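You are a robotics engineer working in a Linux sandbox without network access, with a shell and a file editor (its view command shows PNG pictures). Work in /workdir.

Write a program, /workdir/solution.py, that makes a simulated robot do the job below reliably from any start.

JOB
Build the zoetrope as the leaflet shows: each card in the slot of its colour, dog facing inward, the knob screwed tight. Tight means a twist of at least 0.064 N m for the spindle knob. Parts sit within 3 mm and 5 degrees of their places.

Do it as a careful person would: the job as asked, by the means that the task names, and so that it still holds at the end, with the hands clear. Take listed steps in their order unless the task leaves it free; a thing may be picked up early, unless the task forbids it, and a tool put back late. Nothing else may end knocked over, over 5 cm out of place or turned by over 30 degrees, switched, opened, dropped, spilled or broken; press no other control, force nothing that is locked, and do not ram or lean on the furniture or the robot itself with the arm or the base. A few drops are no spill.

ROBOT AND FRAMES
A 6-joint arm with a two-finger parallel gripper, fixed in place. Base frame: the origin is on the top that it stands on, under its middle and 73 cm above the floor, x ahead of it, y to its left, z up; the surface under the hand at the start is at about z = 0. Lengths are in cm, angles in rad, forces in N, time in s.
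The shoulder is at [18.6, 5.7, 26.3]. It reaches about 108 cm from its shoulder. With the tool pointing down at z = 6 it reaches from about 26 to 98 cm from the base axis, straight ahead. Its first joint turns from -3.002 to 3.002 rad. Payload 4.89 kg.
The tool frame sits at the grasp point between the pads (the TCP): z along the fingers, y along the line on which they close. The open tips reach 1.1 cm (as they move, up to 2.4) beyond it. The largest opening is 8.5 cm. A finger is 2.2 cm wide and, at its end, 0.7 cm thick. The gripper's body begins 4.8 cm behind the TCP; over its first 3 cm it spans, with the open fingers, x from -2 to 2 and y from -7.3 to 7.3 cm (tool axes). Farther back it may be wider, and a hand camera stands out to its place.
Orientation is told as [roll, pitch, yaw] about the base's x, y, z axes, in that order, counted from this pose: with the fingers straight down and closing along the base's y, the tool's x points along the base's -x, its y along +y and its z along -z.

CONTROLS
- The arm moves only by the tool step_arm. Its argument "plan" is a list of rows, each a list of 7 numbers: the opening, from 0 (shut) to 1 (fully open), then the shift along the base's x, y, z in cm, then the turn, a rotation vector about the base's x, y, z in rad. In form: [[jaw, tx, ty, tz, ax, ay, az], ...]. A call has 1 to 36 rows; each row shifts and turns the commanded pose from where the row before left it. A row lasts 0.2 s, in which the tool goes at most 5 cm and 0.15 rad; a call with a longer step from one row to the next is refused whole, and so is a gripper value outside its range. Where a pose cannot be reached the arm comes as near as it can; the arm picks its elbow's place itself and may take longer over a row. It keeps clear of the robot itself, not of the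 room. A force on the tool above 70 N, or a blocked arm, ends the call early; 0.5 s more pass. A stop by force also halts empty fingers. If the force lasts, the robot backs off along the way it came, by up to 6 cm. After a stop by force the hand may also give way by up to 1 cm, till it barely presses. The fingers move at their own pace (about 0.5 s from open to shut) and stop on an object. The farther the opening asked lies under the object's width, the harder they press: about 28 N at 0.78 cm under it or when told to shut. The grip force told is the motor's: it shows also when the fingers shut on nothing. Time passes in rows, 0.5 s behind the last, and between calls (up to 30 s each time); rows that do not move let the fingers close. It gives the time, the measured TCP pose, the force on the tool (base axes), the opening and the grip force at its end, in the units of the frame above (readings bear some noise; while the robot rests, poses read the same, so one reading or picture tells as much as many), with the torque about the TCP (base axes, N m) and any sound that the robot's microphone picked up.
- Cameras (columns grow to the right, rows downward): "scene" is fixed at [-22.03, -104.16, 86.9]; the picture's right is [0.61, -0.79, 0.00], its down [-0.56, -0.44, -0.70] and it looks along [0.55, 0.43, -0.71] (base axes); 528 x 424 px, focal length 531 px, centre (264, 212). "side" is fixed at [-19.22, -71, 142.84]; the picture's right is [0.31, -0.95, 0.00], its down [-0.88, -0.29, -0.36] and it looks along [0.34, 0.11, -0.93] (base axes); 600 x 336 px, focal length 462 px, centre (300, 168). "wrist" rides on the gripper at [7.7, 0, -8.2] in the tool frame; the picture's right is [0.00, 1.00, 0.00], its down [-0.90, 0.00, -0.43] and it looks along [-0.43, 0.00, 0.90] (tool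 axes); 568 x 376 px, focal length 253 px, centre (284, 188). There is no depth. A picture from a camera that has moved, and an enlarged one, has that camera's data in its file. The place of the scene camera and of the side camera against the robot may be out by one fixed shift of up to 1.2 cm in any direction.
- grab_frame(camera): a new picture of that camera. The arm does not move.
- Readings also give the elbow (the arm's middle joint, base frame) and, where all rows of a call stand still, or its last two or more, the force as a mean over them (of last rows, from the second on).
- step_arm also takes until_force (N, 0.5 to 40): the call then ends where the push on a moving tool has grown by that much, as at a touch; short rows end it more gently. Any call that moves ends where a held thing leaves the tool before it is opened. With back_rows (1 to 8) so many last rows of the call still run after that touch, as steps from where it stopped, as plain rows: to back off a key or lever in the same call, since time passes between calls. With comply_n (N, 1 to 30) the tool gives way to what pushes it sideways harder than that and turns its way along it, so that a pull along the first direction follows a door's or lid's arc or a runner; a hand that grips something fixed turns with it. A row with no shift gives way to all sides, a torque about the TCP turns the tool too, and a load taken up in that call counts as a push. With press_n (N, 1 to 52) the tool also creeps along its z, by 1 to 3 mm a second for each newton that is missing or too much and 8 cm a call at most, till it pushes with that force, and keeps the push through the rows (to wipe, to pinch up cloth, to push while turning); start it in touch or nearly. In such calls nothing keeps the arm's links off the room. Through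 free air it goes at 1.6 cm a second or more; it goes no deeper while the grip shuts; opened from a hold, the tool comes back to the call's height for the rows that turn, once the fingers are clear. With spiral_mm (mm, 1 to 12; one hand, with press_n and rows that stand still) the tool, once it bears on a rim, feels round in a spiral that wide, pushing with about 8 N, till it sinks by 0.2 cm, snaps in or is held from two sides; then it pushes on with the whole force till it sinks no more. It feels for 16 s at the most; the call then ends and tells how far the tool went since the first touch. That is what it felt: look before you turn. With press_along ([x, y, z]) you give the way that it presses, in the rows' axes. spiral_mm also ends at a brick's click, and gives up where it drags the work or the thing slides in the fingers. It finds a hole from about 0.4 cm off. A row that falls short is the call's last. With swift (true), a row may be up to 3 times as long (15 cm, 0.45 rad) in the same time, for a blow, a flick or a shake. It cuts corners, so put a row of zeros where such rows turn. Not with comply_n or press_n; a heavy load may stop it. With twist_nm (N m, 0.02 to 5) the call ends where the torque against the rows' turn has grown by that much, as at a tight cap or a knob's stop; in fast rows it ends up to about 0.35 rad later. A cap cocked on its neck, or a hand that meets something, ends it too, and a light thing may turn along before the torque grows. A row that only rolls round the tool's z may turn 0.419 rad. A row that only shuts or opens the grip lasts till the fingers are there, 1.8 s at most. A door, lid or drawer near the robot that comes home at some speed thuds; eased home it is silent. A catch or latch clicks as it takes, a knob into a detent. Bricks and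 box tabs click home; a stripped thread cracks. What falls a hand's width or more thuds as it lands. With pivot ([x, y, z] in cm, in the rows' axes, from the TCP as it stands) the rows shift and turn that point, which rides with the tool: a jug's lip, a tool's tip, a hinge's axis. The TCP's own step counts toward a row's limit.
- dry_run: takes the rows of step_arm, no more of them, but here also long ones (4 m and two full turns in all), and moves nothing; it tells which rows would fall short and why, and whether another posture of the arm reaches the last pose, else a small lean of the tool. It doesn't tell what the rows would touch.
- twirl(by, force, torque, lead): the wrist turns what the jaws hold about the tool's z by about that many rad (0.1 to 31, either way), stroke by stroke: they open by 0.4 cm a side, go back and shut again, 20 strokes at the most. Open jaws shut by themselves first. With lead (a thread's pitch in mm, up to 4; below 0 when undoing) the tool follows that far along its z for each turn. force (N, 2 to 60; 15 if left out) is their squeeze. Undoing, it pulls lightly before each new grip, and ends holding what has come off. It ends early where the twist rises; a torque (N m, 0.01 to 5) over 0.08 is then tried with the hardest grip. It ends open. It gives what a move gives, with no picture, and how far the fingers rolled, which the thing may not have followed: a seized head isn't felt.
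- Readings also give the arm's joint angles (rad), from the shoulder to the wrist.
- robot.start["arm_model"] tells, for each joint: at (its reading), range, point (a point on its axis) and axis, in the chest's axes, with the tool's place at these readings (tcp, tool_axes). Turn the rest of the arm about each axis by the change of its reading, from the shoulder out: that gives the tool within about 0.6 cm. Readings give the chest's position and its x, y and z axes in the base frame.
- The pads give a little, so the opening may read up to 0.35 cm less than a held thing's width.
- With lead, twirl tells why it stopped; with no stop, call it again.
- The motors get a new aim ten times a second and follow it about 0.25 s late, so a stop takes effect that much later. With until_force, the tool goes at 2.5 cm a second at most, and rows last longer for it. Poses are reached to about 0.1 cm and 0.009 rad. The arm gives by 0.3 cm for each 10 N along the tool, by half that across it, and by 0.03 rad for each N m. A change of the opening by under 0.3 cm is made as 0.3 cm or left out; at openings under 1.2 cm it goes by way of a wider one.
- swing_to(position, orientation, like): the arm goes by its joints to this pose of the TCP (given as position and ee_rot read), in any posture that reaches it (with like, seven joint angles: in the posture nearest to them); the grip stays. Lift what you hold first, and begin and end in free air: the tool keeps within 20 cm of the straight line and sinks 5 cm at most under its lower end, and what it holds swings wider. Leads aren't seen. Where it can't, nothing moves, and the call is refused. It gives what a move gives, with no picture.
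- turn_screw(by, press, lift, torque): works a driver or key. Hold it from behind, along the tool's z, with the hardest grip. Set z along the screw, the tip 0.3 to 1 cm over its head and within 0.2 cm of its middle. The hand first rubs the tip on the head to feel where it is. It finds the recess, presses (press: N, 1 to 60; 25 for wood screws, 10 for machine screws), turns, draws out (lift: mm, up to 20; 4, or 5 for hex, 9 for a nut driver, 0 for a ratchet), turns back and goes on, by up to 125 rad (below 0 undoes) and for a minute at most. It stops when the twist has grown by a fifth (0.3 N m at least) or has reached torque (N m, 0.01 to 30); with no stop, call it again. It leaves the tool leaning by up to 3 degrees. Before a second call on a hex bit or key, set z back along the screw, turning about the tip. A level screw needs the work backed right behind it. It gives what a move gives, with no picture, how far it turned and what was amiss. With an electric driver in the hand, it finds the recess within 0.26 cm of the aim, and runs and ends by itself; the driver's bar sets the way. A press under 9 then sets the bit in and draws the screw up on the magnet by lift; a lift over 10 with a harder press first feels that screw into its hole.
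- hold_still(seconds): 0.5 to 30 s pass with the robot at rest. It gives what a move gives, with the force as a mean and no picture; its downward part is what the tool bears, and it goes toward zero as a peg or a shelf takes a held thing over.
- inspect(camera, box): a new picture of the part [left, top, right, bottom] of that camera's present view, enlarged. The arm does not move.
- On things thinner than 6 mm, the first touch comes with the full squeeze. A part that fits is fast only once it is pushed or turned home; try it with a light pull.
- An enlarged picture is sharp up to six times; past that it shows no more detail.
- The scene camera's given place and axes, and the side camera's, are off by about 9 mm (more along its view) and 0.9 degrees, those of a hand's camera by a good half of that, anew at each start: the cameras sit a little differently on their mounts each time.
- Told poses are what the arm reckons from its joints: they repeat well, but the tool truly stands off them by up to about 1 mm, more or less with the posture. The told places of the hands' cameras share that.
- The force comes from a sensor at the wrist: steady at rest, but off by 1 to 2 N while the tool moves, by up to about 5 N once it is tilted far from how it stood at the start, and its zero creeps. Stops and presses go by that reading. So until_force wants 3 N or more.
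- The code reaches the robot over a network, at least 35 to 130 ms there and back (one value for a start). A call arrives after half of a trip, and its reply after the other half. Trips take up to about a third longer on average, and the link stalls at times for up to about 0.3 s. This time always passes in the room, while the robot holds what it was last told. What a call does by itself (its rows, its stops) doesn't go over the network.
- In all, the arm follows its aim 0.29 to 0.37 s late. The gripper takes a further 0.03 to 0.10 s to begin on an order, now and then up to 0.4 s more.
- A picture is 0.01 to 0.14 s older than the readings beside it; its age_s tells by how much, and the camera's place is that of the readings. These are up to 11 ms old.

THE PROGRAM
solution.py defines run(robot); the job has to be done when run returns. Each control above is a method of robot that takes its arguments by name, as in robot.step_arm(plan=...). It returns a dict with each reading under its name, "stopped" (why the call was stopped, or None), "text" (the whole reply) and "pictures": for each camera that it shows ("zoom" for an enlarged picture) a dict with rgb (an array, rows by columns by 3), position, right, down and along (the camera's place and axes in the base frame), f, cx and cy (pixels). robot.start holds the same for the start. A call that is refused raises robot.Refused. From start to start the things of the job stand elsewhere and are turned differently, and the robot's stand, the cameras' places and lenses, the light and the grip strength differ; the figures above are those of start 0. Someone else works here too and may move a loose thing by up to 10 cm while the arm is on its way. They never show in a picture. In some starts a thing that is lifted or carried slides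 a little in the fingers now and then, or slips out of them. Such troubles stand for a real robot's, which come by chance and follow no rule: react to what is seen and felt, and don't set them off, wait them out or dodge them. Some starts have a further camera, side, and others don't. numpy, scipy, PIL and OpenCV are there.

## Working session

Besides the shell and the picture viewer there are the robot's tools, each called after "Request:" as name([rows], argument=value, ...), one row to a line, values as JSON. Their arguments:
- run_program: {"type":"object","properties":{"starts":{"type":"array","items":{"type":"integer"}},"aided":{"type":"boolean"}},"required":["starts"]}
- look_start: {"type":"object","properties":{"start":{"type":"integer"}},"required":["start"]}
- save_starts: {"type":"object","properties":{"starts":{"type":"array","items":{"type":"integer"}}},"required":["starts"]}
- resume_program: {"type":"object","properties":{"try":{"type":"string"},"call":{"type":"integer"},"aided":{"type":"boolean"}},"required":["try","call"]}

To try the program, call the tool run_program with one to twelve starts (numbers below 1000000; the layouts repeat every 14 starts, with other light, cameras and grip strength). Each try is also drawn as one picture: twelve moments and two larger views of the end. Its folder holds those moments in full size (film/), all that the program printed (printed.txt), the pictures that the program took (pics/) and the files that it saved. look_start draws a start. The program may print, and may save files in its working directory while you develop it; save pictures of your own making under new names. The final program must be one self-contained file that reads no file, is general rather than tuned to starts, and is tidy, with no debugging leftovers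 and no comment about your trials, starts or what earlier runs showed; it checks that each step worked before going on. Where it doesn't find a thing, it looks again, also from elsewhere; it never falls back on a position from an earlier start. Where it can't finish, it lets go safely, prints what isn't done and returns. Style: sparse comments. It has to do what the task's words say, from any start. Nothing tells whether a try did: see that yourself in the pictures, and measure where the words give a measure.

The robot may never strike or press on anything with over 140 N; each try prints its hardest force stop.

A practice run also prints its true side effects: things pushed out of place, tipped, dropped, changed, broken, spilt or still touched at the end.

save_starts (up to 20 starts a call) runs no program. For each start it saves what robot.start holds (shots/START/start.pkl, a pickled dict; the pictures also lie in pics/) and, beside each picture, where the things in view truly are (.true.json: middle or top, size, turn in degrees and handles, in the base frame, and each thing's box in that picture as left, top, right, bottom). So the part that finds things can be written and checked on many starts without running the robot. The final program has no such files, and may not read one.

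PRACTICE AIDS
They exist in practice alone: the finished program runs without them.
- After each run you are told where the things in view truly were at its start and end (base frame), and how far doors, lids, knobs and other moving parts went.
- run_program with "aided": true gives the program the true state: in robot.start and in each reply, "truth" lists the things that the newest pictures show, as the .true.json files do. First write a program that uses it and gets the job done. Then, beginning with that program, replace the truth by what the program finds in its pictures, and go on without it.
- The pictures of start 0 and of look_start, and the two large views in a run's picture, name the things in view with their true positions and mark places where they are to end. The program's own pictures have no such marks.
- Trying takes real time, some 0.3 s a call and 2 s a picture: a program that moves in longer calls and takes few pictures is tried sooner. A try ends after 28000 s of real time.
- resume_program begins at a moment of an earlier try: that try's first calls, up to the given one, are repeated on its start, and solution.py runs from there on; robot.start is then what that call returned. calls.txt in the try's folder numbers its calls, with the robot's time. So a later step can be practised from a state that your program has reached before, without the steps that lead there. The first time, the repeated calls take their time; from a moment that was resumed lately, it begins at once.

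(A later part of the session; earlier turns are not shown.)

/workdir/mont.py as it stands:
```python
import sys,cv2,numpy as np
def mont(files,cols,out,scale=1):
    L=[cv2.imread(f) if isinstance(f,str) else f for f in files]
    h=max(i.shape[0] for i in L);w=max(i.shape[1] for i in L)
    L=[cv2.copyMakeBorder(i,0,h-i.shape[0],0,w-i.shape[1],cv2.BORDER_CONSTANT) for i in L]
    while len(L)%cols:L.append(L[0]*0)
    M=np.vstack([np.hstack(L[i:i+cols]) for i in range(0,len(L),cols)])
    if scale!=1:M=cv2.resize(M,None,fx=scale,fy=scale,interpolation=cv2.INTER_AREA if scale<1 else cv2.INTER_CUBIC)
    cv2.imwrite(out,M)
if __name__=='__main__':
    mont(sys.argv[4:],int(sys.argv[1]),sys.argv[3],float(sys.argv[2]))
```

Request:
run_program(starts=[0], aided=true)

```text
start 0: the program ran to its end; ended at 38 s after 61 calls; force stops 0; side effects: none; picture: runs/004_start0/film.png
truly, at the start (base frame, cm): zoetrope foot middle [30.5, -55.3, 4.1], turned 112.0 degrees; picture card middle [34.9, -38.5, 5.5], turned -89.0 degrees; picture card middle [39.6, -68.7, 5.5], turned -90.0 degrees; picture card middle [39.7, -30.4, 5.5], turned -89.0 degrees; picture card middle [44.6, -76.7, 5.5], turned -90.0 degrees; picture card middle [34.7, -30.5, 5.5], turned -89.0 degrees; picture card middle [44.6, -68.7, 5.5], turned -90.0 degrees; picture card middle [39.6, -76.7, 5.5], turned -90.0 degrees; picture card middle [39.9, -38.4, 5.5], turned -89.0 degrees; slotted turntable middle [37.5, -93.0, 1.4], turned 8.0 degrees; rim ring middle [33.5, -13.5, 0.7], turned 114.0 degrees; bearing collar middle [17.6, -33.8, 0.9], turned -31.0 degrees; nylon washer middle [24.6, -74.5, 2.3], turned 55.0 degrees; nylon washer middle [21.4, -79.1,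 2.3], turned 55.0 degrees; spindle knob middle [42.9, -60.7, 1.2], turned -108.0 degrees; card rack middle [37.3, -34.5, 1.5], turned -89.0 degrees
truly, at the end (base frame, cm): zoetrope foot middle [30.5, -55.3, 4.1], turned 112.0 degrees; picture card middle [34.9, -38.5, 5.5], turned -89.0 degrees; picture card middle [39.6, -68.7, 5.5], turned -90.0 degrees; picture card middle [39.7, -30.4, 5.5], turned -89.0 degrees; picture card middle [44.6, -76.7, 5.5], turned -90.0 degrees; picture card middle [34.7, -30.5, 5.5], turned -89.0 degrees; picture card middle [44.6, -68.7, 5.5], turned -90.0 degrees; picture card middle [39.6, -76.7, 5.5], turned -90.0 degrees; picture card middle [39.9, -38.4, 5.5], turned -89.0 degrees; slotted turntable middle [37.5, -93.0, 1.4], turned 8.0 degrees; rim ring middle [33.5, -13.5, 0.7], turned 114.0 degrees; bearing collar middle [17.6, -33.8, 0.9], turned -31.0 degrees; nylon washer middle [24.6, -74.5, 2.3], turned 55.0 degrees; nylon washer middle [21.4, -79.1, 2.3], turned 55.0 degrees; spindle knob middle [42.9, -60.7, 1.2], turned -108.0 degrees; card rack middle [37.3, -34.5, 1.5], turned -89.0 degrees
25.55    0.156  90.008] [0.1, 0.2, 0.3] [-0.03, 0.02, -0.01]
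y+.05 [32.71, -54.59, 12.14] [0.0, 0.0, 0.002] [-1.337, 0.513, 0.0, 1.819, 2.332, 1.571, -1.339] [ 7.61  -0.125 -8.13 ] [-2.555e+01  4.800e-02  9.001e+01] [0.1, 0.0, 0.4] [0.02, 0.01, 0.0]
y+.05 [32.65, -54.52, 12.16] [-0.002, 0.0, 0.002] [-1.339, 0.511, 0.0, 1.82, 2.332, 1.571, -1.34] [ 7.62  -0.131 -8.12 ] [-25.55    0.174  90.016] [0.2, 0.6, 0.0] [-0.09, 0.02, 0.0]
y+.05 [32.73, -54.46, 12.15] [-0.002, 0.0, 0.002] [-1.337, 0.51, 0.0, 1.822, 2.334, 1.571, -1.339] [ 7.62  -0.131 -8.13 ] [-25.525   0.16   90.011] [0.1, 0.1, 0.2] [0.01, 0.01, 0.0]
z+-1 [32.72, -54.42, 13.14] [-0.002, 0.0, 0.002] [-1.337, 0.494, 0.0, 1.817, 2.311, 1.571, -1.339] [ 7.63  -0.131 -8.11 ] [-25.545   0.151  89.984] [0.0, 0.0, -0.2] [0.0, -0.02, -0.02]
z+-1 [32.74, -54.43, 12.16] [-0.002, 0.0, 0.002] [-1.337, 0.51, 0.0, 1.822, 2.334, 1.571, -1.339] [ 7.63  -0.141 -8.11 ] [-25.538   0.18   90.018] [-0.2, 0.1, 0.3] [-0.01, -0.02, -0.02]
z+-1 [32.73, -54.4, 13.17] [-0.002, 0.0, 0.002] [-1.337, 0.492, 0.0, 1.817, 2.311, 1.571, -1.339] [ 7.64  -0.141 -8.13 ] [-25.537   0.146  90.012] [0.4, 0.4, -0.2] [-0.06, 0.05, -0.01]
z+-1 [32.73, -54.41, 12.16] [0.0, 0.0, 0.002] [-1.337, 0.51, 0.0, 1.822, 2.334, 1.571, -1.339] [ 7.61  -0.155 -8.1  ] [-2.5553e+01  5.4000e-02  9.0006e+01] [0.5, 0.1, 0.2] [-0.01, 0.07, 0.0]
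z+-1 [32.72, -54.41, 13.11] [-0.002, 0.0, 0.002] [-1.337, 0.494, 0.0, 1.817, 2.311, 1.571, -1.339] [ 7.62  -0.131 -8.16 ] [-25.553   0.168  90.03 ] [0.0, 0.3, -0.4] [-0.05, -0.01, -0.02]
z+-1 [32.72, -54.41, 12.18] [0.0, 0.0, 0.002] [-1.337, 0.51, 0.0, 1.822, 2.332, 1.571, -1.339] [ 7.63  -0.135 -8.16 ] [-2.5543e+01  6.3000e-02  9.0019e+01] [0.3, 0.0, 0.5] [0.0, 0.03, -0.01]
z+-1 slow [32.71, -54.4, 13.13] [-0.002, 0.0, 0.002] [-1.337, 0.492, 0.0, 1.817, 2.311, 1.571, -1.339] [ 7.63  -0.131 -8.12 ] [-25.543   0.179  90.003] [-0.2, 0.3, -0.2] [-0.03, -0.03, -0.01]
z+-1 slow [32.71, -54.41, 12.12] [-0.002, 0.0, 0.002] [-1.337, 0.51, 0.0, 1.824, 2.335, 1.571, -1.339] [ 7.62  -0.141 -8.12 ] [-25.545   0.166  90.007] [0.3, 0.3, 0.3] [-0.04, 0.05, -0.01]
z+-1 slow [32.67, -54.42, 13.15] [-0.002, 0.0, 0.002] [-1.337, 0.492, 0.0, 1.817, 2.311, 1.571, -1.339] [ 7.62  -0.141 -8.12 ] [-25.543   0.162  90.001] [0.3, -0.1, -0.2] [0.03, 0.04, -0.02]
z+-1 slow [32.67, -54.4, 12.16] [-0.002, 0.0, 0.002] [-1.337, 0.51, 0.0, 1.824, 2.334, 1.571, -1.339] [ 7.61  -0.151 -8.09 ] [-25.525   0.168  90.006] [0.6, 0.2, -0.2] [-0.01, 0.09, -0.01]
```

```bash
cd /workdir; cat runs/004_start0/printed.txt; ls runs/004_start0
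```

```text
start [39.59, -41.7, 27.15] [-0.002, 0.0, 0.002] [-1.147, 0.154, 0.0, 1.864, 2.019, 1.571, -1.147] [ 7.64  -0.171 -8.11 ] [-25.55    0.183  90.033] [0.0, 0.0, 0.0] [0.0, 0.0, 0.0]
dict_keys(['stopped', 'text', 'taken', 'truth', 'pictures'])
mv [32.55, -54.7, 12.19] [0.002, 0.0, 0.002] [-1.34, 0.513, 0.0, 1.815, 2.327, 1.571, -1.342] [ 7.64  -0.149 -8.08 ] [-2.5550e+01  4.0000e-02  9.0031e+01] [-0.1, 0.2, 0.0] [-0.01, -0.02, 0.01]
hold [32.55, -54.7, 12.17] [-0.002, 0.0, 0.002] [-1.34, 0.513, 0.0, 1.817, 2.33, 1.571, -1.342] [ 7.63  -0.161 -8.1  ] [-25.525   0.171  90.006] [0.2, 0.5, 0.2] [-0.07, 0.03, 0.01]
hold [32.55, -54.7, 12.17] [0.0, 0.0, 0.002] [-1.34, 0.513, 0.0, 1.817, 2.33, 1.571, -1.342] [ 7.63  -0.145 -8.1  ] [-2.5525e+01  5.7000e-02  9.0006e+01] [0.3, 0.4, 0.2] [-0.04, 0.04, 0.0]
hold [32.55, -54.71, 12.17] [-0.002, 0.0, 0.002] [-1.34, 0.513, 0.0, 1.817, 2.33, 1.571, -1.342] [ 7.63  -0.151 -8.1  ] [-25.525   0.171  90.006] [0.1, 0.3, 0.4] [-0.03, 0.02, 0.01]
zero [32.55, -54.71, 12.17] [-0.002, 0.0, 0.002] [-1.34, 0.513, 0.0, 1.817, 2.33, 1.571, -1.342] [ 7.63  -0.151 -8.1  ] [-25.525   0.171  90.006] [0.3, 0.4, 0.0] [-0.05, 0.05, -0.01]
zero [32.55, -54.71, 12.17] [-0.002, 0.0, 0.002] [-1.34, 0.513, 0.0, 1.817, 2.33, 1.571, -1.342] [ 7.63  -0.151 -8.1  ] [-25.525   0.171  90.006] [0.2, 0.3, 0.6] [-0.04, 0.02, 0.0]
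zero [32.55, -54.71, 12.17] [-0.002, 0.0, 0.002] [-1.34, 0.513, 0.0, 1.817, 2.33, 1.571, -1.342] [ 7.63  -0.151 -8.1  ] [-25.525   0.171  90.006] [0.3, 0.5, 0.2] [-0.06, 0.03, -0.01]
zero [32.55, -54.71, 12.17] [-0.002, 0.0, 0.002] [-1.34, 0.513, 0.0, 1.817, 2.33, 1.571, -1.342] [ 7.63  -0.151 -8.1  ] [-25.525   0.171  90.006] [0.1, 0.8, 0.3] [-0.11, 0.03, 0.0]
x+.02 [32.55, -54.71, 12.17] [-0.002, 0.0, 0.002] [-1.34, 0.513, 0.0, 1.817, 2.33, 1.571, -1.342] [ 7.63  -0.151 -8.1  ] [-25.525   0.171  90.006] [0.2, 0.6, 0.1] [-0.07, 0.03, 0.01]
x+.02 [32.55, -54.71, 12.17] [-0.002, 0.0, 0.002] [-1.34, 0.513, 0.0, 1.817, 2.33, 1.571, -1.342] [ 7.63  -0.151 -8.1  ] [-25.525   0.171  90.006] [-0.1, 0.0, 0.5] [0.0, -0.01, 0.0]
x+.02 [32.62, -54.77, 12.17] [0.0, 0.0, 0.002] [-1.34, 0.515, 0.0, 1.813, 2.328, 1.571, -1.342] [ 7.62  -0.145 -8.11 ] [-2.5538e+01  8.4000e-02  9.0018e+01] [0.3, 0.1, -0.1] [-0.01, 0.04, -0.01]
x+.02 [32.62, -54.77, 12.17] [0.0, 0.0, 0.002] [-1.34, 0.515, 0.0, 1.813, 2.33, 1.571, -1.342] [ 7.63  -0.145 -8.11 ] [-2.5538e+01  7.4000e-02  9.0017e+01] [0.0, 0.3, 0.2] [-0.02, 0.01, 0.0]
x+.02 [32.71, -54.72, 12.17] [-0.002, 0.0, 0.002] [-1.339, 0.515, 0.0, 1.815, 2.33, 1.571, -1.34] [ 7.62  -0.151 -8.11 ] [-25.53    0.159  90.008] [0.3, -0.2, 0.3] [0.03, 0.05, 0.0]
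x+.02 [32.71, -54.72, 12.17] [0.0, 0.0, 0.002] [-1.339, 0.515, 0.0, 1.815, 2.33, 1.571, -1.34] [ 7.63  -0.135 -8.11 ] [-2.5530e+01  5.1000e-02  9.0013e+01] [-0.1, -0.4, 0.4] [0.07, -0.01, 0.0]
y+.05 [32.71, -54.72, 12.17] [-0.002, 0.0, 0.002] [-1.339, 0.515, 0.0, 1.815, 2.33, 1.571, -1.34] [ 7.63  -0.151 -8.11 ] [-25.53    0.166  90.01 ] [0.3, 0.2, 0.1] [-0.01, 0.04, -0.01]
y+.05 [32.64, -54.65, 12.14] [-0.002, 0.0, 0.002] [-1.339, 0.513, 0.0, 1.817, 2.332, 1.571, -1.34] [ 7.62  -0.141 -8.16 ] [-25.555   0.164  90.028] [0.2, 0.0, 0.1] [0.01, 0.04, -0.01]
y+.05 [32.71, -54.59, 12.14] [-0.002, 0.0, 0.002] [-1.337, 0.513, 0.0, 1.819, 2.332, 1.571, -1.339] [ 7.61  -0.141 -8.14 ] [-25.55    0.156  90.008] [0.1, 0.2, 0.3] [-0.03, 0.02, -0.01]
y+.05 [32.71, -54.59, 12.14] [0.0, 0.0, 0.002] [-1.337, 0.513, 0.0, 1.819, 2.332, 1.571, -1.339] [ 7.61  -0.125 -8.13 ] [-2.555e+01  4.800e-02  9.001e+01] [0.1, 0.0, 0.4] [0.02, 0.01, 0.0]
y+.05 [32.65, -54.52, 12.16] [-0.002, 0.0, 0.002] [-1.339, 0.511, 0.0, 1.82, 2.332, 1.571, -1.34] [ 7.62  -0.131 -8.12 ] [-25.55    0.174  90.016] [0.2, 0.6, 0.0] [-0.09, 0.02, 0.0]
y+.05 [32.73, -54.46, 12.15] [-0.002, 0.0, 0.002] [-1.337, 0.51, 0.0, 1.822, 2.334, 1.571, -1.339] [ 7.62  -0.131 -8.13 ] [-25.525   0.16   90.011] [0.1, 0.1, 0.2] [0.01, 0.01, 0.0]
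z+-1 [32.72, -54.42, 13.14] [-0.002, 0.0, 0.002] [-1.337, 0.494, 0.0, 1.817, 2.311, 1.571, -1.339] [ 7.63  -0.131 -8.11 ] [-25.545   0.151  89.984] [0.0, 0.0, -0.2] [0.0, -0.02, -0.02]
z+-1 [32.74, -54.43, 12.16] [-0.002, 0.0, 0.002] [-1.337, 0.51, 0.0, 1.822, 2.334, 1.571, -1.339] [ 7.63  -0.141 -8.11 ] [-25.538   0.18   90.018] [-0.2, 0.1, 0.3] [-0.01, -0.02, -0.02]
z+-1 [32.73, -54.4, 13.17] [-0.002, 0.0, 0.002] [-1.337, 0.492, 0.0, 1.817, 2.311, 1.571, -1.339] [ 7.64  -0.141 -8.13 ] [-25.537   0.146  90.012] [0.4, 0.4, -0.2] [-0.06, 0.05, -0.01]
z+-1 [32.73, -54.41, 12.16] [0.0, 0.0, 0.002] [-1.337, 0.51, 0.0, 1.822, 2.334, 1.571, -1.339] [ 7.61  -0.155 -8.1  ] [-2.5553e+01  5.4000e-02  9.0006e+01] [0.5, 0.1, 0.2] [-0.01, 0.07, 0.0]
z+-1 [32.72, -54.41, 13.11] [-0.002, 0.0, 0.002] [-1.337, 0.494, 0.0, 1.817, 2.311, 1.571, -1.339] [ 7.62  -0.131 -8.16 ] [-25.553   0.168  90.03 ] [0.0, 0.3, -0.4] [-0.05, -0.01, -0.02]
z+-1 [32.72, -54.41, 12.18] [0.0, 0.0, 0.002] [-1.337, 0.51, 0.0, 1.822, 2.332, 1.571, -1.339] [ 7.63  -0.135 -8.16 ] [-2.5543e+01  6.3000e-02  9.0019e+01] [0.3, 0.0, 0.5] [0.0, 0.03, -0.01]
z+-1 slow [32.71, -54.4, 13.13] [-0.002, 0.0, 0.002] [-1.337, 0.492, 0.0, 1.817, 2.311, 1.571, -1.339] [ 7.63  -0.131 -8.12 ] [-25.543   0.179  90.003] [-0.2, 0.3, -0.2] [-0.03, -0.03, -0.01]
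z+-1 slow [32.71, -54.41, 12.12] [-0.002, 0.0, 0.002] [-1.337, 0.51, 0.0, 1.824, 2.335, 1.571, -1.339] [ 7.62  -0.141 -8.12 ] [-25.545   0.166  90.007] [0.3, 0.3, 0.3] [-0.04, 0.05, -0.01]
z+-1 slow [32.67, -54.42, 13.15] [-0.002, 0.0, 0.002] [-1.337, 0.492, 0.0, 1.817, 2.311, 1.571, -1.339] [ 7.62  -0.141 -8.12 ] [-25.543   0.162  90.001] [0.3, -0.1, -0.2] [0.03, 0.04, -0.02]
z+-1 slow [32.67, -54.4, 12.16] [-0.002, 0.0, 0.002] [-1.337, 0.51, 0.0, 1.824, 2.334, 1.571, -1.339] [ 7.61  -0.151 -8.09 ] [-25.525   0.168  90.006] [0.6, 0.2, -0.2] [-0.01, 0.09, -0.01]
calls.txt
film
film.png
log.pkl
pics
printed.txt
solution.py
```

```bash
mkdir -p /workdir/src; cd /workdir; cat > src/a_base.py <<'E'
"""Builds the running dog zoetrope. Lengths are in cm, angles in rad, in the robot's base frame."""
import math

import cv2
import numpy as np
from scipy.optimize import least_squares
from scipy.spatial.transform import Rotation

PI = math.pi
UP = np.array([0.0, 0.0, 1.0])
DOWN_POSE = np.diag([-1.0, 1.0, -1.0])
FULL_OPENING = 8.52


class Trouble(Exception):
    """A step did not work and may be tried again."""


def vec(xy, z):
    return np.array([xy[0], xy[1], z], float)


def heading(a):
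    return np.array([math.cos(a), math.sin(a)])


def bearing(v):
    return math.atan2(v[1], v[0])


def norm(v):
    return float(np.linalg.norm(v))


def wrap(a, period=2 * PI):
    return (a + period / 2) % period - period / 2


def turn(rotvec):
    return cv2.Rodrigues(np.asarray(rotvec, float))[0]


def rotvec(matrix):
    return Rotation.from_matrix(matrix).as_rotvec()


def attitude(yaw, lean=(0.0, 0.0)):
    """Tool axes for a yaw, with the fingertips then swung toward `lean` by its length."""
    return turn([lean[1], -lean[0], 0.0]) @ turn([0.0, 0.0, yaw]) @ DOWN_POSE


def tip_reach(opening):
    """How far the fingertips stand beyond the TCP at an opening."""
    return float(np.interp(opening, [0, 1.5, 3, 4.5, 6, 7.5, 8.5], [2.42, 2.41, 2.33, 2.16, 1.88, 1.47, 1.1]))


class View:
    """A picture with its camera."""

    def __init__(self, picture, mount=None):
        self.rgb = picture["rgb"]
        self.f = float(picture["f"])
        self.centre = np.array([picture["cx"], picture["cy"]], float) - 0.5
        self.told_at = np.array(picture["position"], float)
        self.told_axes = Rotation.from_matrix(np.array([picture[k] for k in ("right", "down", "along")]).T).as_matrix()
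        self.size = np.array(self.rgb.shape[1::-1])
        self.correct(np.zeros(6) if mount is None else mount)

    def correct(self, mount):
        self.at = self.told_at + self.told_axes @ mount[:3]
        self.axes = self.told_axes @ turn(mount[3:])

    def project(self, points):
        q = (np.asarray(points, float) - self.at) @ self.axes
        return self.centre + self.f * q[..., :2] / np.maximum(q[..., 2:], 1e-3)

    def rays(self, pixels):
        q = (np.asarray(pixels, float) - self.centre) / self.f
        return np.concatenate([q, np.ones_like(q[..., :1])], -1) @ self.axes.T

    def on_level(self, pixels, z):
        ray = self.rays(pixels)
        return self.at + ray * (z - self.at[2]) / np.minimum(ray[..., 2:], -1e-3)

    def shows(self, pixels, margin=1):
        return np.all((pixels >= margin) & (pixels <= self.size - 1 - margin), -1)

    def scale(self, point):
        """Pixels per cm at a point."""
        return self.f / max((np.asarray(point) - self.at) @ self.axes[:, 2], 1e-3)
E
cat > src/b_arm.py <<'E'


class Arm:
    """Motion and pictures."""

    def __init__(self, robot):
        self.robot = robot
        model = robot.start["arm_model"]
        self.axis = np.array(model["point"][0][:2]) + robot.start["chest position"][:2]
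        self.offset = abs(float((np.array(model["tcp"]) - model["point"][0]) @ model["axis"][1]))
        self.roll_limit = min(np.abs(model["range"][-1])) - 0.08
        self.mount = np.zeros(6)
        self.opening = FULL_OPENING
        self.note(robot.start, True)
        self.lens = View(robot.start["pictures"]["wrist"])
        self.lens_at = self.axes.T @ (self.lens.told_at - self.at)
        self.lens_axes = self.axes.T @ self.lens.told_axes

    def note(self, reply, resync=False):
        self.reply = reply
        self.at = np.array(reply["position"], float)
        self.axes = Rotation.from_euler("xyz", reply["ee_rot"]).as_matrix() @ DOWN_POSE
        self.width = reply["width"]
        if resync or reply["stopped"] or norm(self.at - self.aim) > 0.6:
            self.aim, self.aim_axes = self.at.copy(), self.axes.copy()
        return reply

    def posture(self):
        """The aimed yaw, unwrapped by the wrist joint, and lean."""
        z = self.aim_axes[:, 2]
        lean = z[:2] / max(norm(z[:2]), 1e-9) * math.atan2(norm(z[:2]), -z[2])
        upright = turn([-lean[1], lean[0], 0.0]) @ self.aim_axes
        joints = self.reply["joint angles"]
        rough = joints[0] - joints[-1]
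        return rough + wrap(bearing(-upright[:, 0]) - rough), lean

    def mid_yaw(self, xy):
        """The yaw at which the wrist joint is in the middle of its range."""
        d = np.asarray(xy[:2]) - self.axis
        return bearing(d) - math.asin(min(1.0, self.offset / norm(d)))

    def legal_yaw(self, xy, yaw):
        mid = self.mid_yaw(xy)
        return mid + float(np.clip(wrap(yaw - mid), -self.roll_limit, self.roll_limit))

    def radius(self, xy):
        return norm(np.asarray(xy[:2]) - self.axis)

    def rows(self, poses):
        rows, at, axes = [], self.aim, self.aim_axes
        for p, a in poses:
            rows.append([self.opening / FULL_OPENING, *map(float, p - at), *map(float, rotvec(a @ axes.T))])
            at, axes = p, a
        return rows

    def follow(self, poses, **options):
        for i in range(0, len(poses), 36):
            part = poses[i:i + 36]
            plan = self.rows(part)
            self.aim, self.aim_axes = part[-1]
            if self.note(self.robot.step_arm(plan=plan, **options))["stopped"]:
                break
        return self.reply

    def path(self, at, yaw, lean, step):
        """Poses to a goal; the way bends round the robot's column."""
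        yaw0, lean0 = self.posture()
        yaw = yaw0 if yaw is None else yaw
        lean = lean0 if lean is None else np.asarray(lean, float)
        n = math.ceil(max(1.3 * norm(at - self.aim) / step, (abs(yaw - yaw0) + norm(lean - lean0)) / 0.11, 1))
        nearest = min(self.radius(self.aim), self.radius(at), 34.0)
        poses = []
        for t in np.arange(1, n + 1) / n:
            p = self.aim + (at - self.aim) * t
            if self.radius(p) < nearest:
                p[:2] = self.axis + (p[:2] - self.axis) * nearest / self.radius(p)
            poses.append((p, attitude(yaw0 + (yaw - yaw0) * t, lean0 + (lean - lean0) * t)))
        return poses

    def move(self, at, yaw=None, lean=None, step=4.0, **options):
        return self.follow(self.path(np.array(at, float), yaw, lean, step), **options)

    def jaws(self, opening):
        self.opening = float(np.clip(opening, 0, FULL_OPENING))
        return self.follow([(self.aim, self.aim_axes)] * 2)

    def look(self, points=None):
        """A wrist picture, enlarged onto the given points."""
        if points is None:
            return View(self.robot.grab_frame(camera="wrist")["pictures"]["wrist"], self.mount)
        lens = self.lens
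        lens.told_at, lens.told_axes = self.at + self.axes @ self.lens_at, self.axes @ self.lens_axes
        lens.correct(self.mount)
        pixels = np.clip(lens.project(points).reshape(-1, 2), 0, lens.size)
        low, high = pixels.min(0), pixels.max(0)
        half = lens.size / 2 * np.clip(((high - low) / lens.size).max(), 1 / 6, 1)
        if half[0] > 0.47 * lens.size[0]:
            return self.look()
        middle = np.clip((low + high) / 2, half, lens.size - half)
        box = [int(round(v)) for v in (*(middle - half), *(middle + half))]
        return View(self.robot.inspect(camera="wrist", box=box)["pictures"]["zoom"], self.mount)
E
cat > src/x_geo.py <<'E'

import pickle
def box(c,r,z0,z1):
    return np.array([[c[0]+r*math.cos(a),c[1]+r*math.sin(a),z] for a in np.arange(12)*PI/6 for z in (z0,z1)])
def run(robot):
    a=Arm(robot); L=[]
    T={}
    for t in robot.start['truth']: T.setdefault(t['name'],[]).append(np.array(t['centre']))
    def shot(tag,c,r,z0,z1):
        v=a.look(box(c,r,z0,z1)); L.append((tag,dict(rgb=v.rgb,f=v.f,cx=v.centre[0]+.5,cy=v.centre[1]+.5,position=v.told_at,right=v.told_axes[:,0],down=v.told_axes[:,1],along=v.told_axes[:,2]),a.reply))
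        print(tag,a.reply['position'],a.reply['ee_rot'],a.reply['stopped'])
    def up(): a.move(vec(a.aim,18),lean=(0,0))
    def to(c,z,yaw):
        up(); a.move(vec(c,18),yaw); a.move(vec(c,z))
    foot=T['zoetrope foot'][0]
    m=a.mid_yaw(foot)
    for k,dy in enumerate((2.4,1.2,0,-1.2,-2.4)):
        a.move(vec(foot,18),m+dy); shot('foot',foot,7.5,0,2); shot('spindle',foot,1.2,5,8.5)
        a.move(vec(foot,12)); shot('foot',foot,7.5,0,2); shot('spindle',foot,1.2,5,8.5)
    for dy in (0,1.5):
        y=m+dy
        a.move(vec(foot,18),y)
        a.move(vec(foot[:2]-heading(y)*5,12),y,heading(y)*.5); shot('foot',foot,7.5,0,8); shot('spindle',foot,1.2,5,8.5)
        up()
    for name,r,h,z in (('bearing collar',2,1.8,5),('spindle knob',2.3,2.4,6),('nylon washer',2.5,2.5,7),('rim ring',9,1.3,12)):
        c=T[name][0]; m=a.mid_yaw(c)
        for dy in (0,1.2,-1.2):
            to(c,z,m+dy); shot(name,c,r,0,h)
        y=m
        up(); a.move(vec(c,18),y)
        a.move(vec(c[:2]-heading(y)*3,z+2),y,heading(y)*.55); shot(name,c,r,0,h)
        up()
    c=T['slotted turntable'][0]; m=a.mid_yaw(c); out=(c[:2]-a.axis)/a.radius(c)
    for dy,back,z in ((2.9,6,14),(2.9,4,10),(2,6,14),(-2.5,6,14),(1.2,7,14)):
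        p=c[:2]-out*back
        up(); a.move(vec(p,18),m+dy); a.move(vec(p,z),lean=out*.2)
        shot('table',c,8.5,0,2.8); shot('hub',c,2,0,2.8)
    cards=np.array(T['picture card'])
    c=cards[0]; m=a.mid_yaw(c)
    for dy in (0,1.2,-1.2,2.4):
        to(c,14,m+dy); shot('card',c,3.5,2,9.4)
    up()
    for w in (8.52,6,4.5,3,1.5,0):
        a.jaws(w); shot('fingers',a.at,5,14,18)
    pickle.dump(L,open('geo.pkl','wb'))
E
cat src/a_base.py src/b_arm.py src/x_geo.py > solution.py
```

```text
(no output)
```

Request:
run_program(starts=[4], aided=true)

```text
start 4: the program ran to its end; ended at 230 s after 163 calls; force stops 0; side effects: none; picture: runs/005_start4/film.png
truly, at the start (base frame, cm): zoetrope foot middle [56.7, -14.7, 4.1], turned -78.0 degrees; picture card middle [40.8, -1.5, 5.5], turned -21.0 degrees; picture card middle [71.3, -23.8, 5.5], turned -29.0 degrees; picture card middle [35.0, 6.0, 5.5], turned -21.0 degrees; picture card middle [80.7, -23.3, 5.5], turned -29.0 degrees; picture card middle [33.3, 1.3, 5.5], turned -21.0 degrees; picture card middle [73.7, -19.4, 5.5], turned -29.0 degrees; picture card middle [78.3, -27.7, 5.5], turned -29.0 degrees; picture card middle [42.5, 3.2, 5.5], turned -21.0 degrees; slotted turntable middle [89.4, -44.3, 1.4], turned -74.0 degrees; rim ring middle [23.7, 15.5, 0.7], turned 52.0 degrees; bearing collar middle [71.9, -11.2, 0.9], turned -49.0 degrees; nylon washer middle [56.8, -37.2, 2.3], turned 135.0 degrees; nylon washer middle [60.8, -41.1, 2.3], turned 135.0 degrees; spindle knob middle [50.0, 10.5, 1.2], turned 114.0 degrees; peg block middle [58.8, -39.2, 1.3], turned -45.0 degrees
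truly, at the end (base frame, cm): zoetrope foot middle [56.7, -14.7, 4.1], turned -78.0 degrees; picture card middle [40.8, -1.5, 5.5], turned -21.0 degrees; picture card middle [71.3, -23.8, 5.5], turned -29.0 degrees; picture card middle [35.0, 6.0, 5.5], turned -21.0 degrees; picture card middle [80.7, -23.3, 5.5], turned -29.0 degrees; picture card middle [33.3, 1.3, 5.5], turned -21.0 degrees; picture card middle [73.7, -19.4, 5.5], turned -29.0 degrees; picture card middle [78.3, -27.7, 5.5], turned -29.0 degrees; picture card middle [42.5, 3.2, 5.5], turned -21.0 degrees; slotted turntable middle [89.4, -44.3, 1.4], turned -74.0 degrees; rim ring middle [23.7, 15.5, 0.7], turned 52.0 degrees; bearing collar middle [71.9, -11.2, 0.9], turned -49.0 degrees; nylon washer middle [56.8, -37.2, 2.3], turned 135.0 degrees; nylon washer middle [60.8, -41.1, 2.3], turned 135.0 degrees; spindle knob middle [50.0, 10.5, 1.2], turned 114.0 degrees; card rack middle [37.9, 2.2, 1.5], turned -21.0 degrees
 0.002, -2.939] None
spindle [56.75, -14.65, 18.25] [0.004, 0.002, -2.939] None
foot [56.79, -14.64, 12.21] [0.0, -0.002, -2.938] None
spindle [56.79, -14.64, 12.21] [0.0, -0.002, -2.938] None
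foot [52.45, -12.07, 12.2] [0.003, -0.503, -0.541] None
spindle [52.45, -12.07, 12.2] [0.003, -0.503, -0.541] None
foot [53.98, -18.7, 12.24] [-0.005, -0.501, 0.958] None
spindle [53.98, -18.7, 12.24] [-0.005, -0.501, 0.958] None
bearing collar [71.98, -11.2, 5.17] [-0.002, 0.0, -0.37] None
bearing collar [72.05, -11.18, 5.16] [0.0, 0.0, 0.829] None
bearing collar [72.03, -11.17, 5.17] [-0.003, -0.002, -1.567] None
bearing collar [69.21, -10.08, 7.21] [0.002, -0.555, -0.375] None
spindle knob [50.1, 10.47, 6.13] [0.0, -0.004, -0.072] None
spindle knob [50.15, 10.49, 6.18] [0.0, 0.0, 1.131] None
spindle knob [50.12, 10.45, 6.17] [-0.003, 0.002, -1.264] None
spindle knob [47.1, 10.71, 8.26] [0.003, -0.548, -0.07] None
nylon washer [56.87, -37.18, 7.16] [0.002, 0.002, -0.845] None
nylon washer [56.91, -37.16, 7.15] [0.004, 0.0, 0.354] None
nylon washer [56.87, -37.13, 7.15] [0.0, 0.002, -2.047] None
nylon washer [54.89, -34.87, 9.17] [0.003, -0.55, -0.852] None
rim ring [23.68, 15.44, 14.45] [0.002, 0.002, 0.113] None
rim ring [23.7, 15.55, 14.34] [0.0, 0.0, 1.314] None
rim ring [23.67, 15.5, 14.3] [-0.004, 0.002, -1.087] None
rim ring [23.36, 15.55, 17.65] [0.002, -0.056, 0.108] None
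table [84.16, -41.59, 13.94] [-0.073, 0.183, 2.265] None
hub [84.16, -41.59, 13.94] [-0.073, 0.183, 2.265] None
table [85.87, -42.51, 9.98] [-0.071, 0.188, 2.264] None
hub [85.87, -42.51, 9.98] [-0.071, 0.188, 2.264] None
table [84.13, -41.58, 13.92] [-0.192, 0.054, 1.365] None
hub [84.13, -41.58, 13.92] [-0.192, 0.054, 1.365] None
table [84.12, -41.63, 13.98] [0.101, 0.178, -3.12] None
hub [84.12, -41.63, 13.98] [0.101, 0.178, -3.12] None
table [83.06, -41.25, 13.94] [-0.176, -0.094, 0.586] None
hub [83.06, -41.25, 13.94] [-0.176, -0.094, 0.586] None
card [40.7, -1.77, 13.95] [0.0, 0.002, -0.433] None
card [40.69, -1.73, 13.93] [0.002, 0.002, 0.766] None
card [40.7, -1.77, 13.99] [0.0, 0.002, -1.63] None
card [40.73, -1.76, 13.97] [0.004, 0.002, 1.961] None
fingers [40.67, -1.75, 17.97] [0.004, 0.002, 1.961] None
fingers [40.67, -1.74, 17.97] [0.003, 0.002, 1.97] None
fingers [40.66, -1.74, 17.96] [0.003, 0.002, 1.97] None
fingers [40.66, -1.74, 17.96] [0.003, 0.002, 1.97] None
fingers [40.66, -1.74, 17.96] [0.003, 0.002, 1.97] None
fingers [40.66, -1.74, 17.96] [0.003, 0.002, 1.97] None
```

```bash
cd /workdir; head -24 runs/005_start4/printed.txt | grep foot; cat > geoload.py <<'E'
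import pickle,sys
exec(open('/workdir/src/a_base.py').read())
from mont import mont
L=pickle.load(open('/workdir/runs/005_start4/geo.pkl','rb'))
G={}
for tag,p,r in L: G.setdefault(tag,[]).append(View(p))
E
python3 - <<'E'
from geoload import *
sel=[G['foot'][10],G['spindle'][10],G['spindle'][3],G['bearing collar'][3],G['spindle knob'][3],G['nylon washer'][3],G['table'][1],G['hub'][4],G['card'][0]]
mont([v.rgb[...,::-1] for v in sel],3,'/tmp/a.png')
E
```

```text
foot [56.82, -14.67, 18.05] [0.0, 0.002, 1.859] None
foot [56.77, -14.63, 11.98] [0.0, 0.0, 1.857] None
foot [56.76, -14.64, 18.13] [-0.003, -0.003, 0.663] None
foot [56.79, -14.67, 12.07] [-0.002, -0.002, 0.665] None
foot [56.75, -14.64, 18.14] [0.0, -0.005, -0.539] None
foot [56.78, -14.65, 12.13] [0.0, -0.002, -0.537] None
foot [56.74, -14.63, 18.21] [-0.002, 0.0, -1.74] None
foot [56.77, -14.67, 12.14] [-0.002, 0.002, -1.736] None
foot [56.75, -14.65, 18.25] [0.004, 0.002, -2.939] None
foot [56.79, -14.64, 12.21] [0.0, -0.002, -2.938] None
foot [52.45, -12.07, 12.2] [0.003, -0.503, -0.541] None
foot [53.98, -18.7, 12.24] [-0.005, -0.501, 0.958] None
```

View /tmp/a.png

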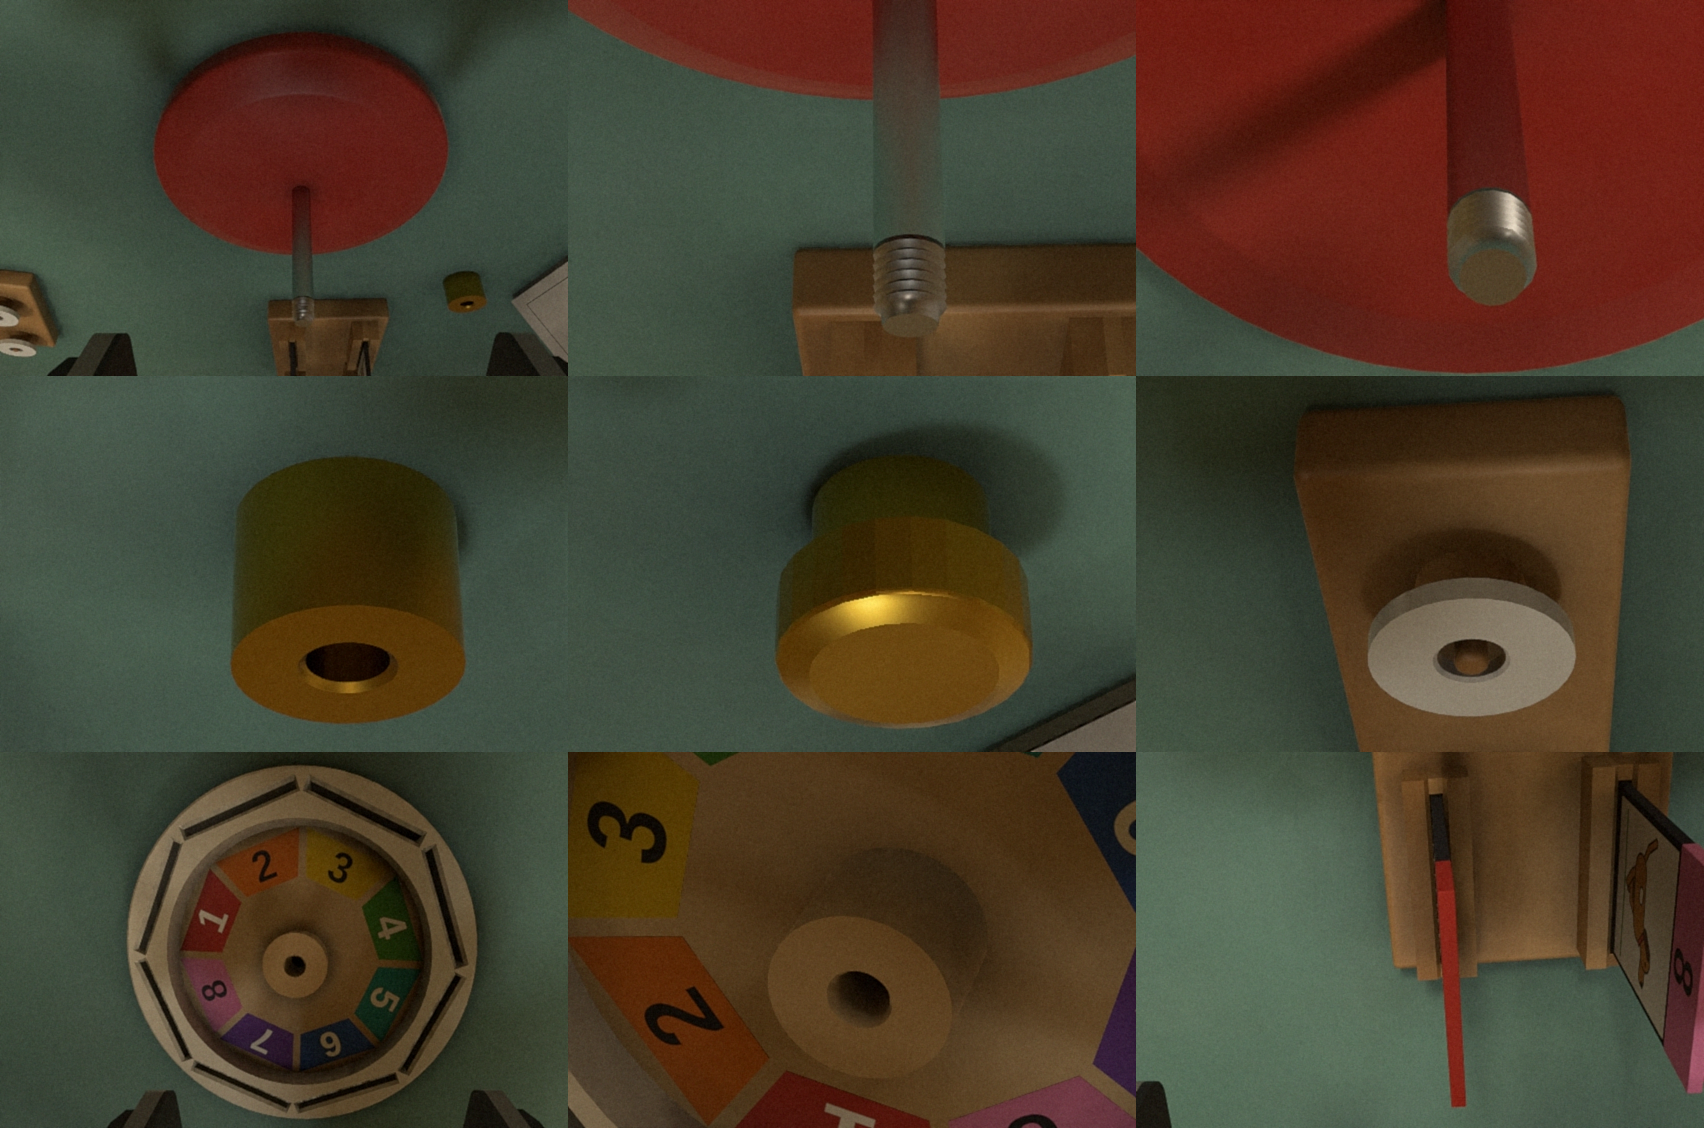

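```bash
cd /workdir; cat > src/c_fit.py <<'E'


def feature(rgb, kind):
    """A number per pixel that is high on a part and low beside it."""
    r, g, b = rgb[..., 0], rgb[..., 1], rgb[..., 2]
    total = r + g + b + 20
    if kind == "red":
        return (r - g) / total
    if kind == "brass":
        return (0.65 * r + 0.35 * g - b) / total
    if kind == "white":
        return 0.25 * np.log(b + 12)
    if kind == "light":
        return 0.25 * np.log(total)
    raise ValueError(kind)


class Pose:
    def __init__(self, at, axes=None):
        self.at = np.array(at, float)
        self.axes = np.eye(3) if axes is None else axes

    def world(self, points):
        return np.asarray(points, float) @ self.axes.T + self.at

    def local(self, points):
        return (np.asarray(points, float) - self.at) @ self.axes

    def nudged(self, d):
        """Shifted and turned along its own axes."""
        return Pose(self.at + self.axes @ d[:3], self.axes @ turn(d[3:6]))


def circle(radius, z, kind, inward=False, count=72):
    a = np.arange(count) * 2 * PI / count
    out = np.stack([np.cos(a), np.sin(a), 0 * a], 1)
    return out * radius + UP * z, np.cross(UP, out), -out if inward else out, kind


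def segment(a, b, outward, kind, count=10):
    points = np.linspace(a, b, count)
    return points, np.tile(np.subtract(b, a) / norm(np.subtract(b, a)), (count, 1)), np.tile(outward, (count, 1)), kind


def silhouette(profile, eye, kind, inward=False, count=72):
    """The rim of a turned part as seen from `eye`; the profile lists (radius, height)."""
    out, along, _, _ = circle(1.0, 0.0, kind, count=count)
    profile = np.array(profile, float)
    rings = out[:, None] * profile[:, :1] + UP * profile[:, 1:]
    normal = np.cross(along[:, None], rings - eye)
    normal /= np.linalg.norm(normal, axis=-1, keepdims=True)
    normal *= np.sign(np.sum(normal * out[:, None], -1, keepdims=True)) * (-1 if inward else 1)
    overhang = np.einsum("aik,aijk->aij", normal, rings[:, None] - rings[:, :, None]).max(-1)
    pick = np.arange(count), overhang.argmin(1)
    return rings[pick], along, normal[pick], kind


def trace(view, pose, outline, reach):
    """Looks for each edge of an outline within `reach`; gives points, pixels found, normals and the number sought."""
    found, sought = [(np.zeros((0, 3)), np.zeros((0, 2)), np.zeros((0, 2)))], 0
    for points, along, outward, kind in outline:
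        world = pose.world(points)
        pixels = view.project(world)
        keep = view.shows(pixels, 3) & ~view.hidden(pixels)
        if not keep.any():
            continue
        points, world, pixels = points[keep], world[keep], pixels[keep]
        tangent = view.project(world + 0.01 * along[keep] @ pose.axes.T) - pixels
        tangent /= np.linalg.norm(tangent, axis=1, keepdims=True) + 1e-12
        normal = tangent[:, ::-1] * [1, -1]
        normal *= np.sign(np.sum(normal * (view.project(world + 0.01 * outward[keep] @ pose.axes.T) - pixels), 1))[:, None]
        span = max(reach * view.scale(world.mean(0)), 2.5)
        steps = np.arange(-math.ceil(span) - 3, math.ceil(span) + 4)
        grid = (pixels[:, None, None] + steps[:, None, None] * normal[:, None, None]
                + np.arange(-2, 3)[:, None] * tangent[:, None, None]).astype(np.float32).reshape(len(pixels), -1, 2)
        strip = cv2.remap(view.smooth, grid, None, cv2.INTER_LINEAR, borderMode=cv2.BORDER_REPLICATE)
        strip = strip.reshape(len(pixels), len(steps), 5, 3).mean(2)
        if callable(kind):
            level = kind(strip)
        else:
            level = feature(strip, kind)
        fall = (level[:, :-4] + level[:, 1:-3] - level[:, 3:-1] - level[:, 4:]) / 2
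        steps = steps[2:-2]
        best = (fall * (1 - 0.4 * (steps / steps[-1]) ** 2))[:, 1:-1].argmax(1) + 1
        before, peak, after = (fall[np.arange(len(best)), best + k] for k in (-1, 0, 1))
        offset = steps[best] + np.clip((before - after) / np.minimum(2 * (before + after - 2 * peak), -1e-9), -1, 1)
        good = (peak > 0.03) & (np.abs(offset) < steps[-1] - 0.5)
        found.append((points[good], (pixels + offset[:, None] * normal)[good], normal[good]))
        sought += len(pixels)
    return (*(np.concatenate(part) for part in zip(*found)), sought)


def solve(misfit, start, spread, tolerance):
    """Robust Gauss-Newton; `spread` is each unknown's prior deviation from zero, 0 to hold it."""
    x, spread = np.array(start, float), np.array(spread, float)
    free = np.flatnonzero(spread)
    for _ in range(6):
        r = misfit(x) / tolerance
        jacobian = np.stack([(misfit(x + 1e-4 * np.eye(len(x))[i]) / tolerance - r) / 1e-4 for i in free], 1)
        weighted = jacobian.T / (1 + r ** 2) ** 1.5
        x[free] -= np.linalg.solve(weighted @ jacobian + np.diag(spread[free] ** -2.0),
                                   weighted @ r + x[free] * spread[free] ** -2.0)
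    return x


def edge_misfit(view, pose, marks):
    points, pixels, normals, _ = marks
    return np.sum((view.project(pose.world(points)) - pixels) * normals, 1) / view.scale(pose.at)


def fit(views, shape, guess, spread, reaches):
    """Fits a shape's edges in pictures; gives its pose and the share of the edges that agree."""
    x, pose = np.zeros(6), guess
    for reach in reaches:
        marks = [trace(v, pose, shape(pose.local(v.at)), reach) for v in views]
        if sum(len(m[0]) for m in marks) < 8:
            return guess, 0.0

        def misfit(d):
            moved = guess.nudged(d)
            return np.concatenate([edge_misfit(v, moved, m) for v, m in zip(views, marks)])

        x = solve(misfit, x, spread, max(reach / 3, 0.02))
        pose = guess.nudged(x)
    limit = max(0.04, 1.2 / views[0].scale(pose.at))
    return pose, float(np.sum(np.abs(misfit(x)) < limit)) / sum(m[3] for m in marks)
E
python3 - <<'E'
s=open('/workdir/src/a_base.py').read()
s=s.replace('''        self.size = np.array(self.rgb.shape[1::-1])
''','''        self.size = np.array(self.rgb.shape[1::-1])
        self.smooth = cv2.GaussianBlur(self.rgb.astype(np.float32), (0, 0), 0.8)
        self.cover = np.zeros(self.rgb.shape[:2], np.uint8)
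''')
s+='''
    def block(self, corners):
        """Marks a convex body as standing in the way."""
        hull = cv2.convexHull(np.clip(self.project(corners), -2e4, 2e4).round().astype(np.int32))
        cv2.fillConvexPoly(self.cover, hull, 1)

    def hidden(self, pixels):
        p = np.clip(pixels.round(), 0, self.size - 1).astype(int)
        return self.cover[p[..., 1], p[..., 0]] > 0
'''
open('/workdir/src/a_base.py','w').write(s)
E
cat > geoload.py <<'E'
import pickle,sys
for f in ('a_base','c_fit'): exec(open(f'/workdir/src/{f}.py').read())
from mont import mont
np.set_printoptions(precision=3,suppress=True,linewidth=150)
L=pickle.load(open('/workdir/runs/005_start4/geo.pkl','rb'))
G={}
for tag,p,r in L:
    v=View(p); v.reply=r; G.setdefault(tag,[]).append(v)
def draw(v,pose,outline,im=None):
    im=np.clip(v.rgb[...,::-1]*1.5,0,255).astype(np.uint8).copy() if im is None else im
    for o in outline:
        for p in v.project(pose.world(o[0])): cv2.circle(im,tuple((p*16).round().astype(int).tolist()),12,(255,255,0),-1,cv2.LINE_AA,4)
    return im
def geofit(views,shape,x0,spread,reaches,mount=None):
    # x = mount(6), pos(3), yaw, geometry...
    x=np.array(x0,float);x0=x.copy()
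    def pose(x): return Pose(x[6:9],turn([0,0,x[9]]))
    for reach in reaches:
        M=[]
        for v in views:
            v.correct(x[:6]); eye=pose(x).local(v.at)
            o=shape(eye,x[10:]); allp=np.concatenate([k[0] for k in o])
            m=trace(v,pose(x),o,reach)
            idx=np.array([np.argmin(np.abs(allp-p).sum(1)) for p in m[0]],int)
            M.append((eye,idx,m))
        def mis(d):
            y=x0+d;R=[]
            for v,(eye,idx,m) in zip(views,M):
                v.correct(y[:6]); P=np.concatenate([k[0] for k in shape(eye,y[10:])])[idx]
                R.append(edge_misfit(v,pose(y),(P,*m[1:])))
            return np.concatenate(R)
        x=x0+solve(mis,x-x0,spread,max(reach/3,.02))
    r=mis(x-x0)
    print('mad',np.median(abs(r)),'inl',np.mean(abs(r)<.04),len(r),sum(m[2][3] for m in M))
    return x,pose(x)
E
python3 - <<'E'
from geoload import *
foot=lambda eye,g:[silhouette([(g[0],g[1]),(g[2],g[3])],eye,'red')]
x,p=geofit(G['foot'],foot,[0]*6+[56.7,-14.7,0,0,6.4,.1,6.4,.8],[.5]*3+[.01]*3+[1,1,0,0,.1,0.1,.1,.5],[1.2,.6,.3,.15,.1])
print(x); M=x[:6]
x,p=geofit(G['foot'][:10],foot,[0]*6+[56.7,-14.7,0,0,*x[10:]],[.5]*3+[.01]*3+[1,1,0,0,0,0,0,0],[1.2,.6,.3,.15,.1])
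print(x)
for name,c,kind,g in (('nylon washer',[56.8,-37.2,0],'white',[1.3,2.1,1.3,2.4]),('bearing collar',[71.9,-11.2,0],'brass',[1.2,0,1.2,1.8]),('spindle knob',[50,10.5,0],'brass',[1.5,1.1,1.5,2.1]),('rim ring',[23.7,15.5,0],'red',[8.1,0,8.1,1.3])):
    sh=lambda eye,g:[silhouette([(g[0],g[1]),(g[2],g[3])],eye,kind)]
    x,p=geofit(G[name],sh,[*M,*c,0,*g],[0]*6+[1,1,0,0,.1,.3,.1,.3],[.4,.2,.1,.06]);print(name,x[6:])
    x,p=geofit(G[name],sh,[*M,*c,0,*g],[.5]*3+[.01]*3+[1,1,0,0,0,0,0,0],[.4,.2,.1,.06]);print('   free mount',x)
E
```

```text
mad 0.009937853571719474 inl 0.951276102088167 862 864
[ -0.443  -0.053   0.554  -0.      0.001  -0.     56.664 -14.494   0.      0.      6.306   0.182   6.365   1.259]
mad 0.0091281821982504 inl 0.9875 720 720
[ -0.433  -0.059   0.554  -0.      0.001   0.001  56.664 -14.493   0.      0.      6.306   0.182   6.365   1.259]
mad 0.011705316218041691 inl 0.8745644599303136 287 288
nylon washer [ 56.815 -37.039   0.      0.      1.244   2.173   1.305   2.612]
mad 0.004411444690501957 inl 1.0 288 288
   free mount [ -0.436  -0.078   0.724   0.005   0.     -0.002  56.813 -37.04    0.      0.      1.3     2.1     1.3     2.4  ]
mad 0.009841179044485174 inl 0.9132075471698113 265 288
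bearing collar [ 71.92  -11.028   0.      0.      1.151   0.098   1.196   2.001]
mad 0.006168213268330475 inl 1.0 288 288
   free mount [ -0.489  -0.298   0.608  -0.009   0.005   0.007  71.915 -11.04    0.      0.      1.2     0.      1.2     1.8  ]
mad 0.009962248287845078 inl 0.8277153558052435 267 288
spindle knob [50.036 10.695  0.     0.     1.448  1.277  1.479  2.381]
mad 0.005657232722288335 inl 0.9222222222222223 270 288
   free mount [-0.542 -0.063  0.579  0.01   0.008  0.009 50.035 10.692  0.     0.     1.5    1.1    1.5    2.1  ]
mad 0.009445193781948127 inl 0.9409722222222222 288 288
rim ring [23.742 15.697  0.     0.     8.093  0.012  8.091  1.314]
mad 0.006326057800117885 inl 1.0 288 288
   free mount [-0.297 -0.144  0.54  -0.003 -0.006  0.018 23.742 15.716  0.     0.     8.1    0.     8.1    1.3  ]
```

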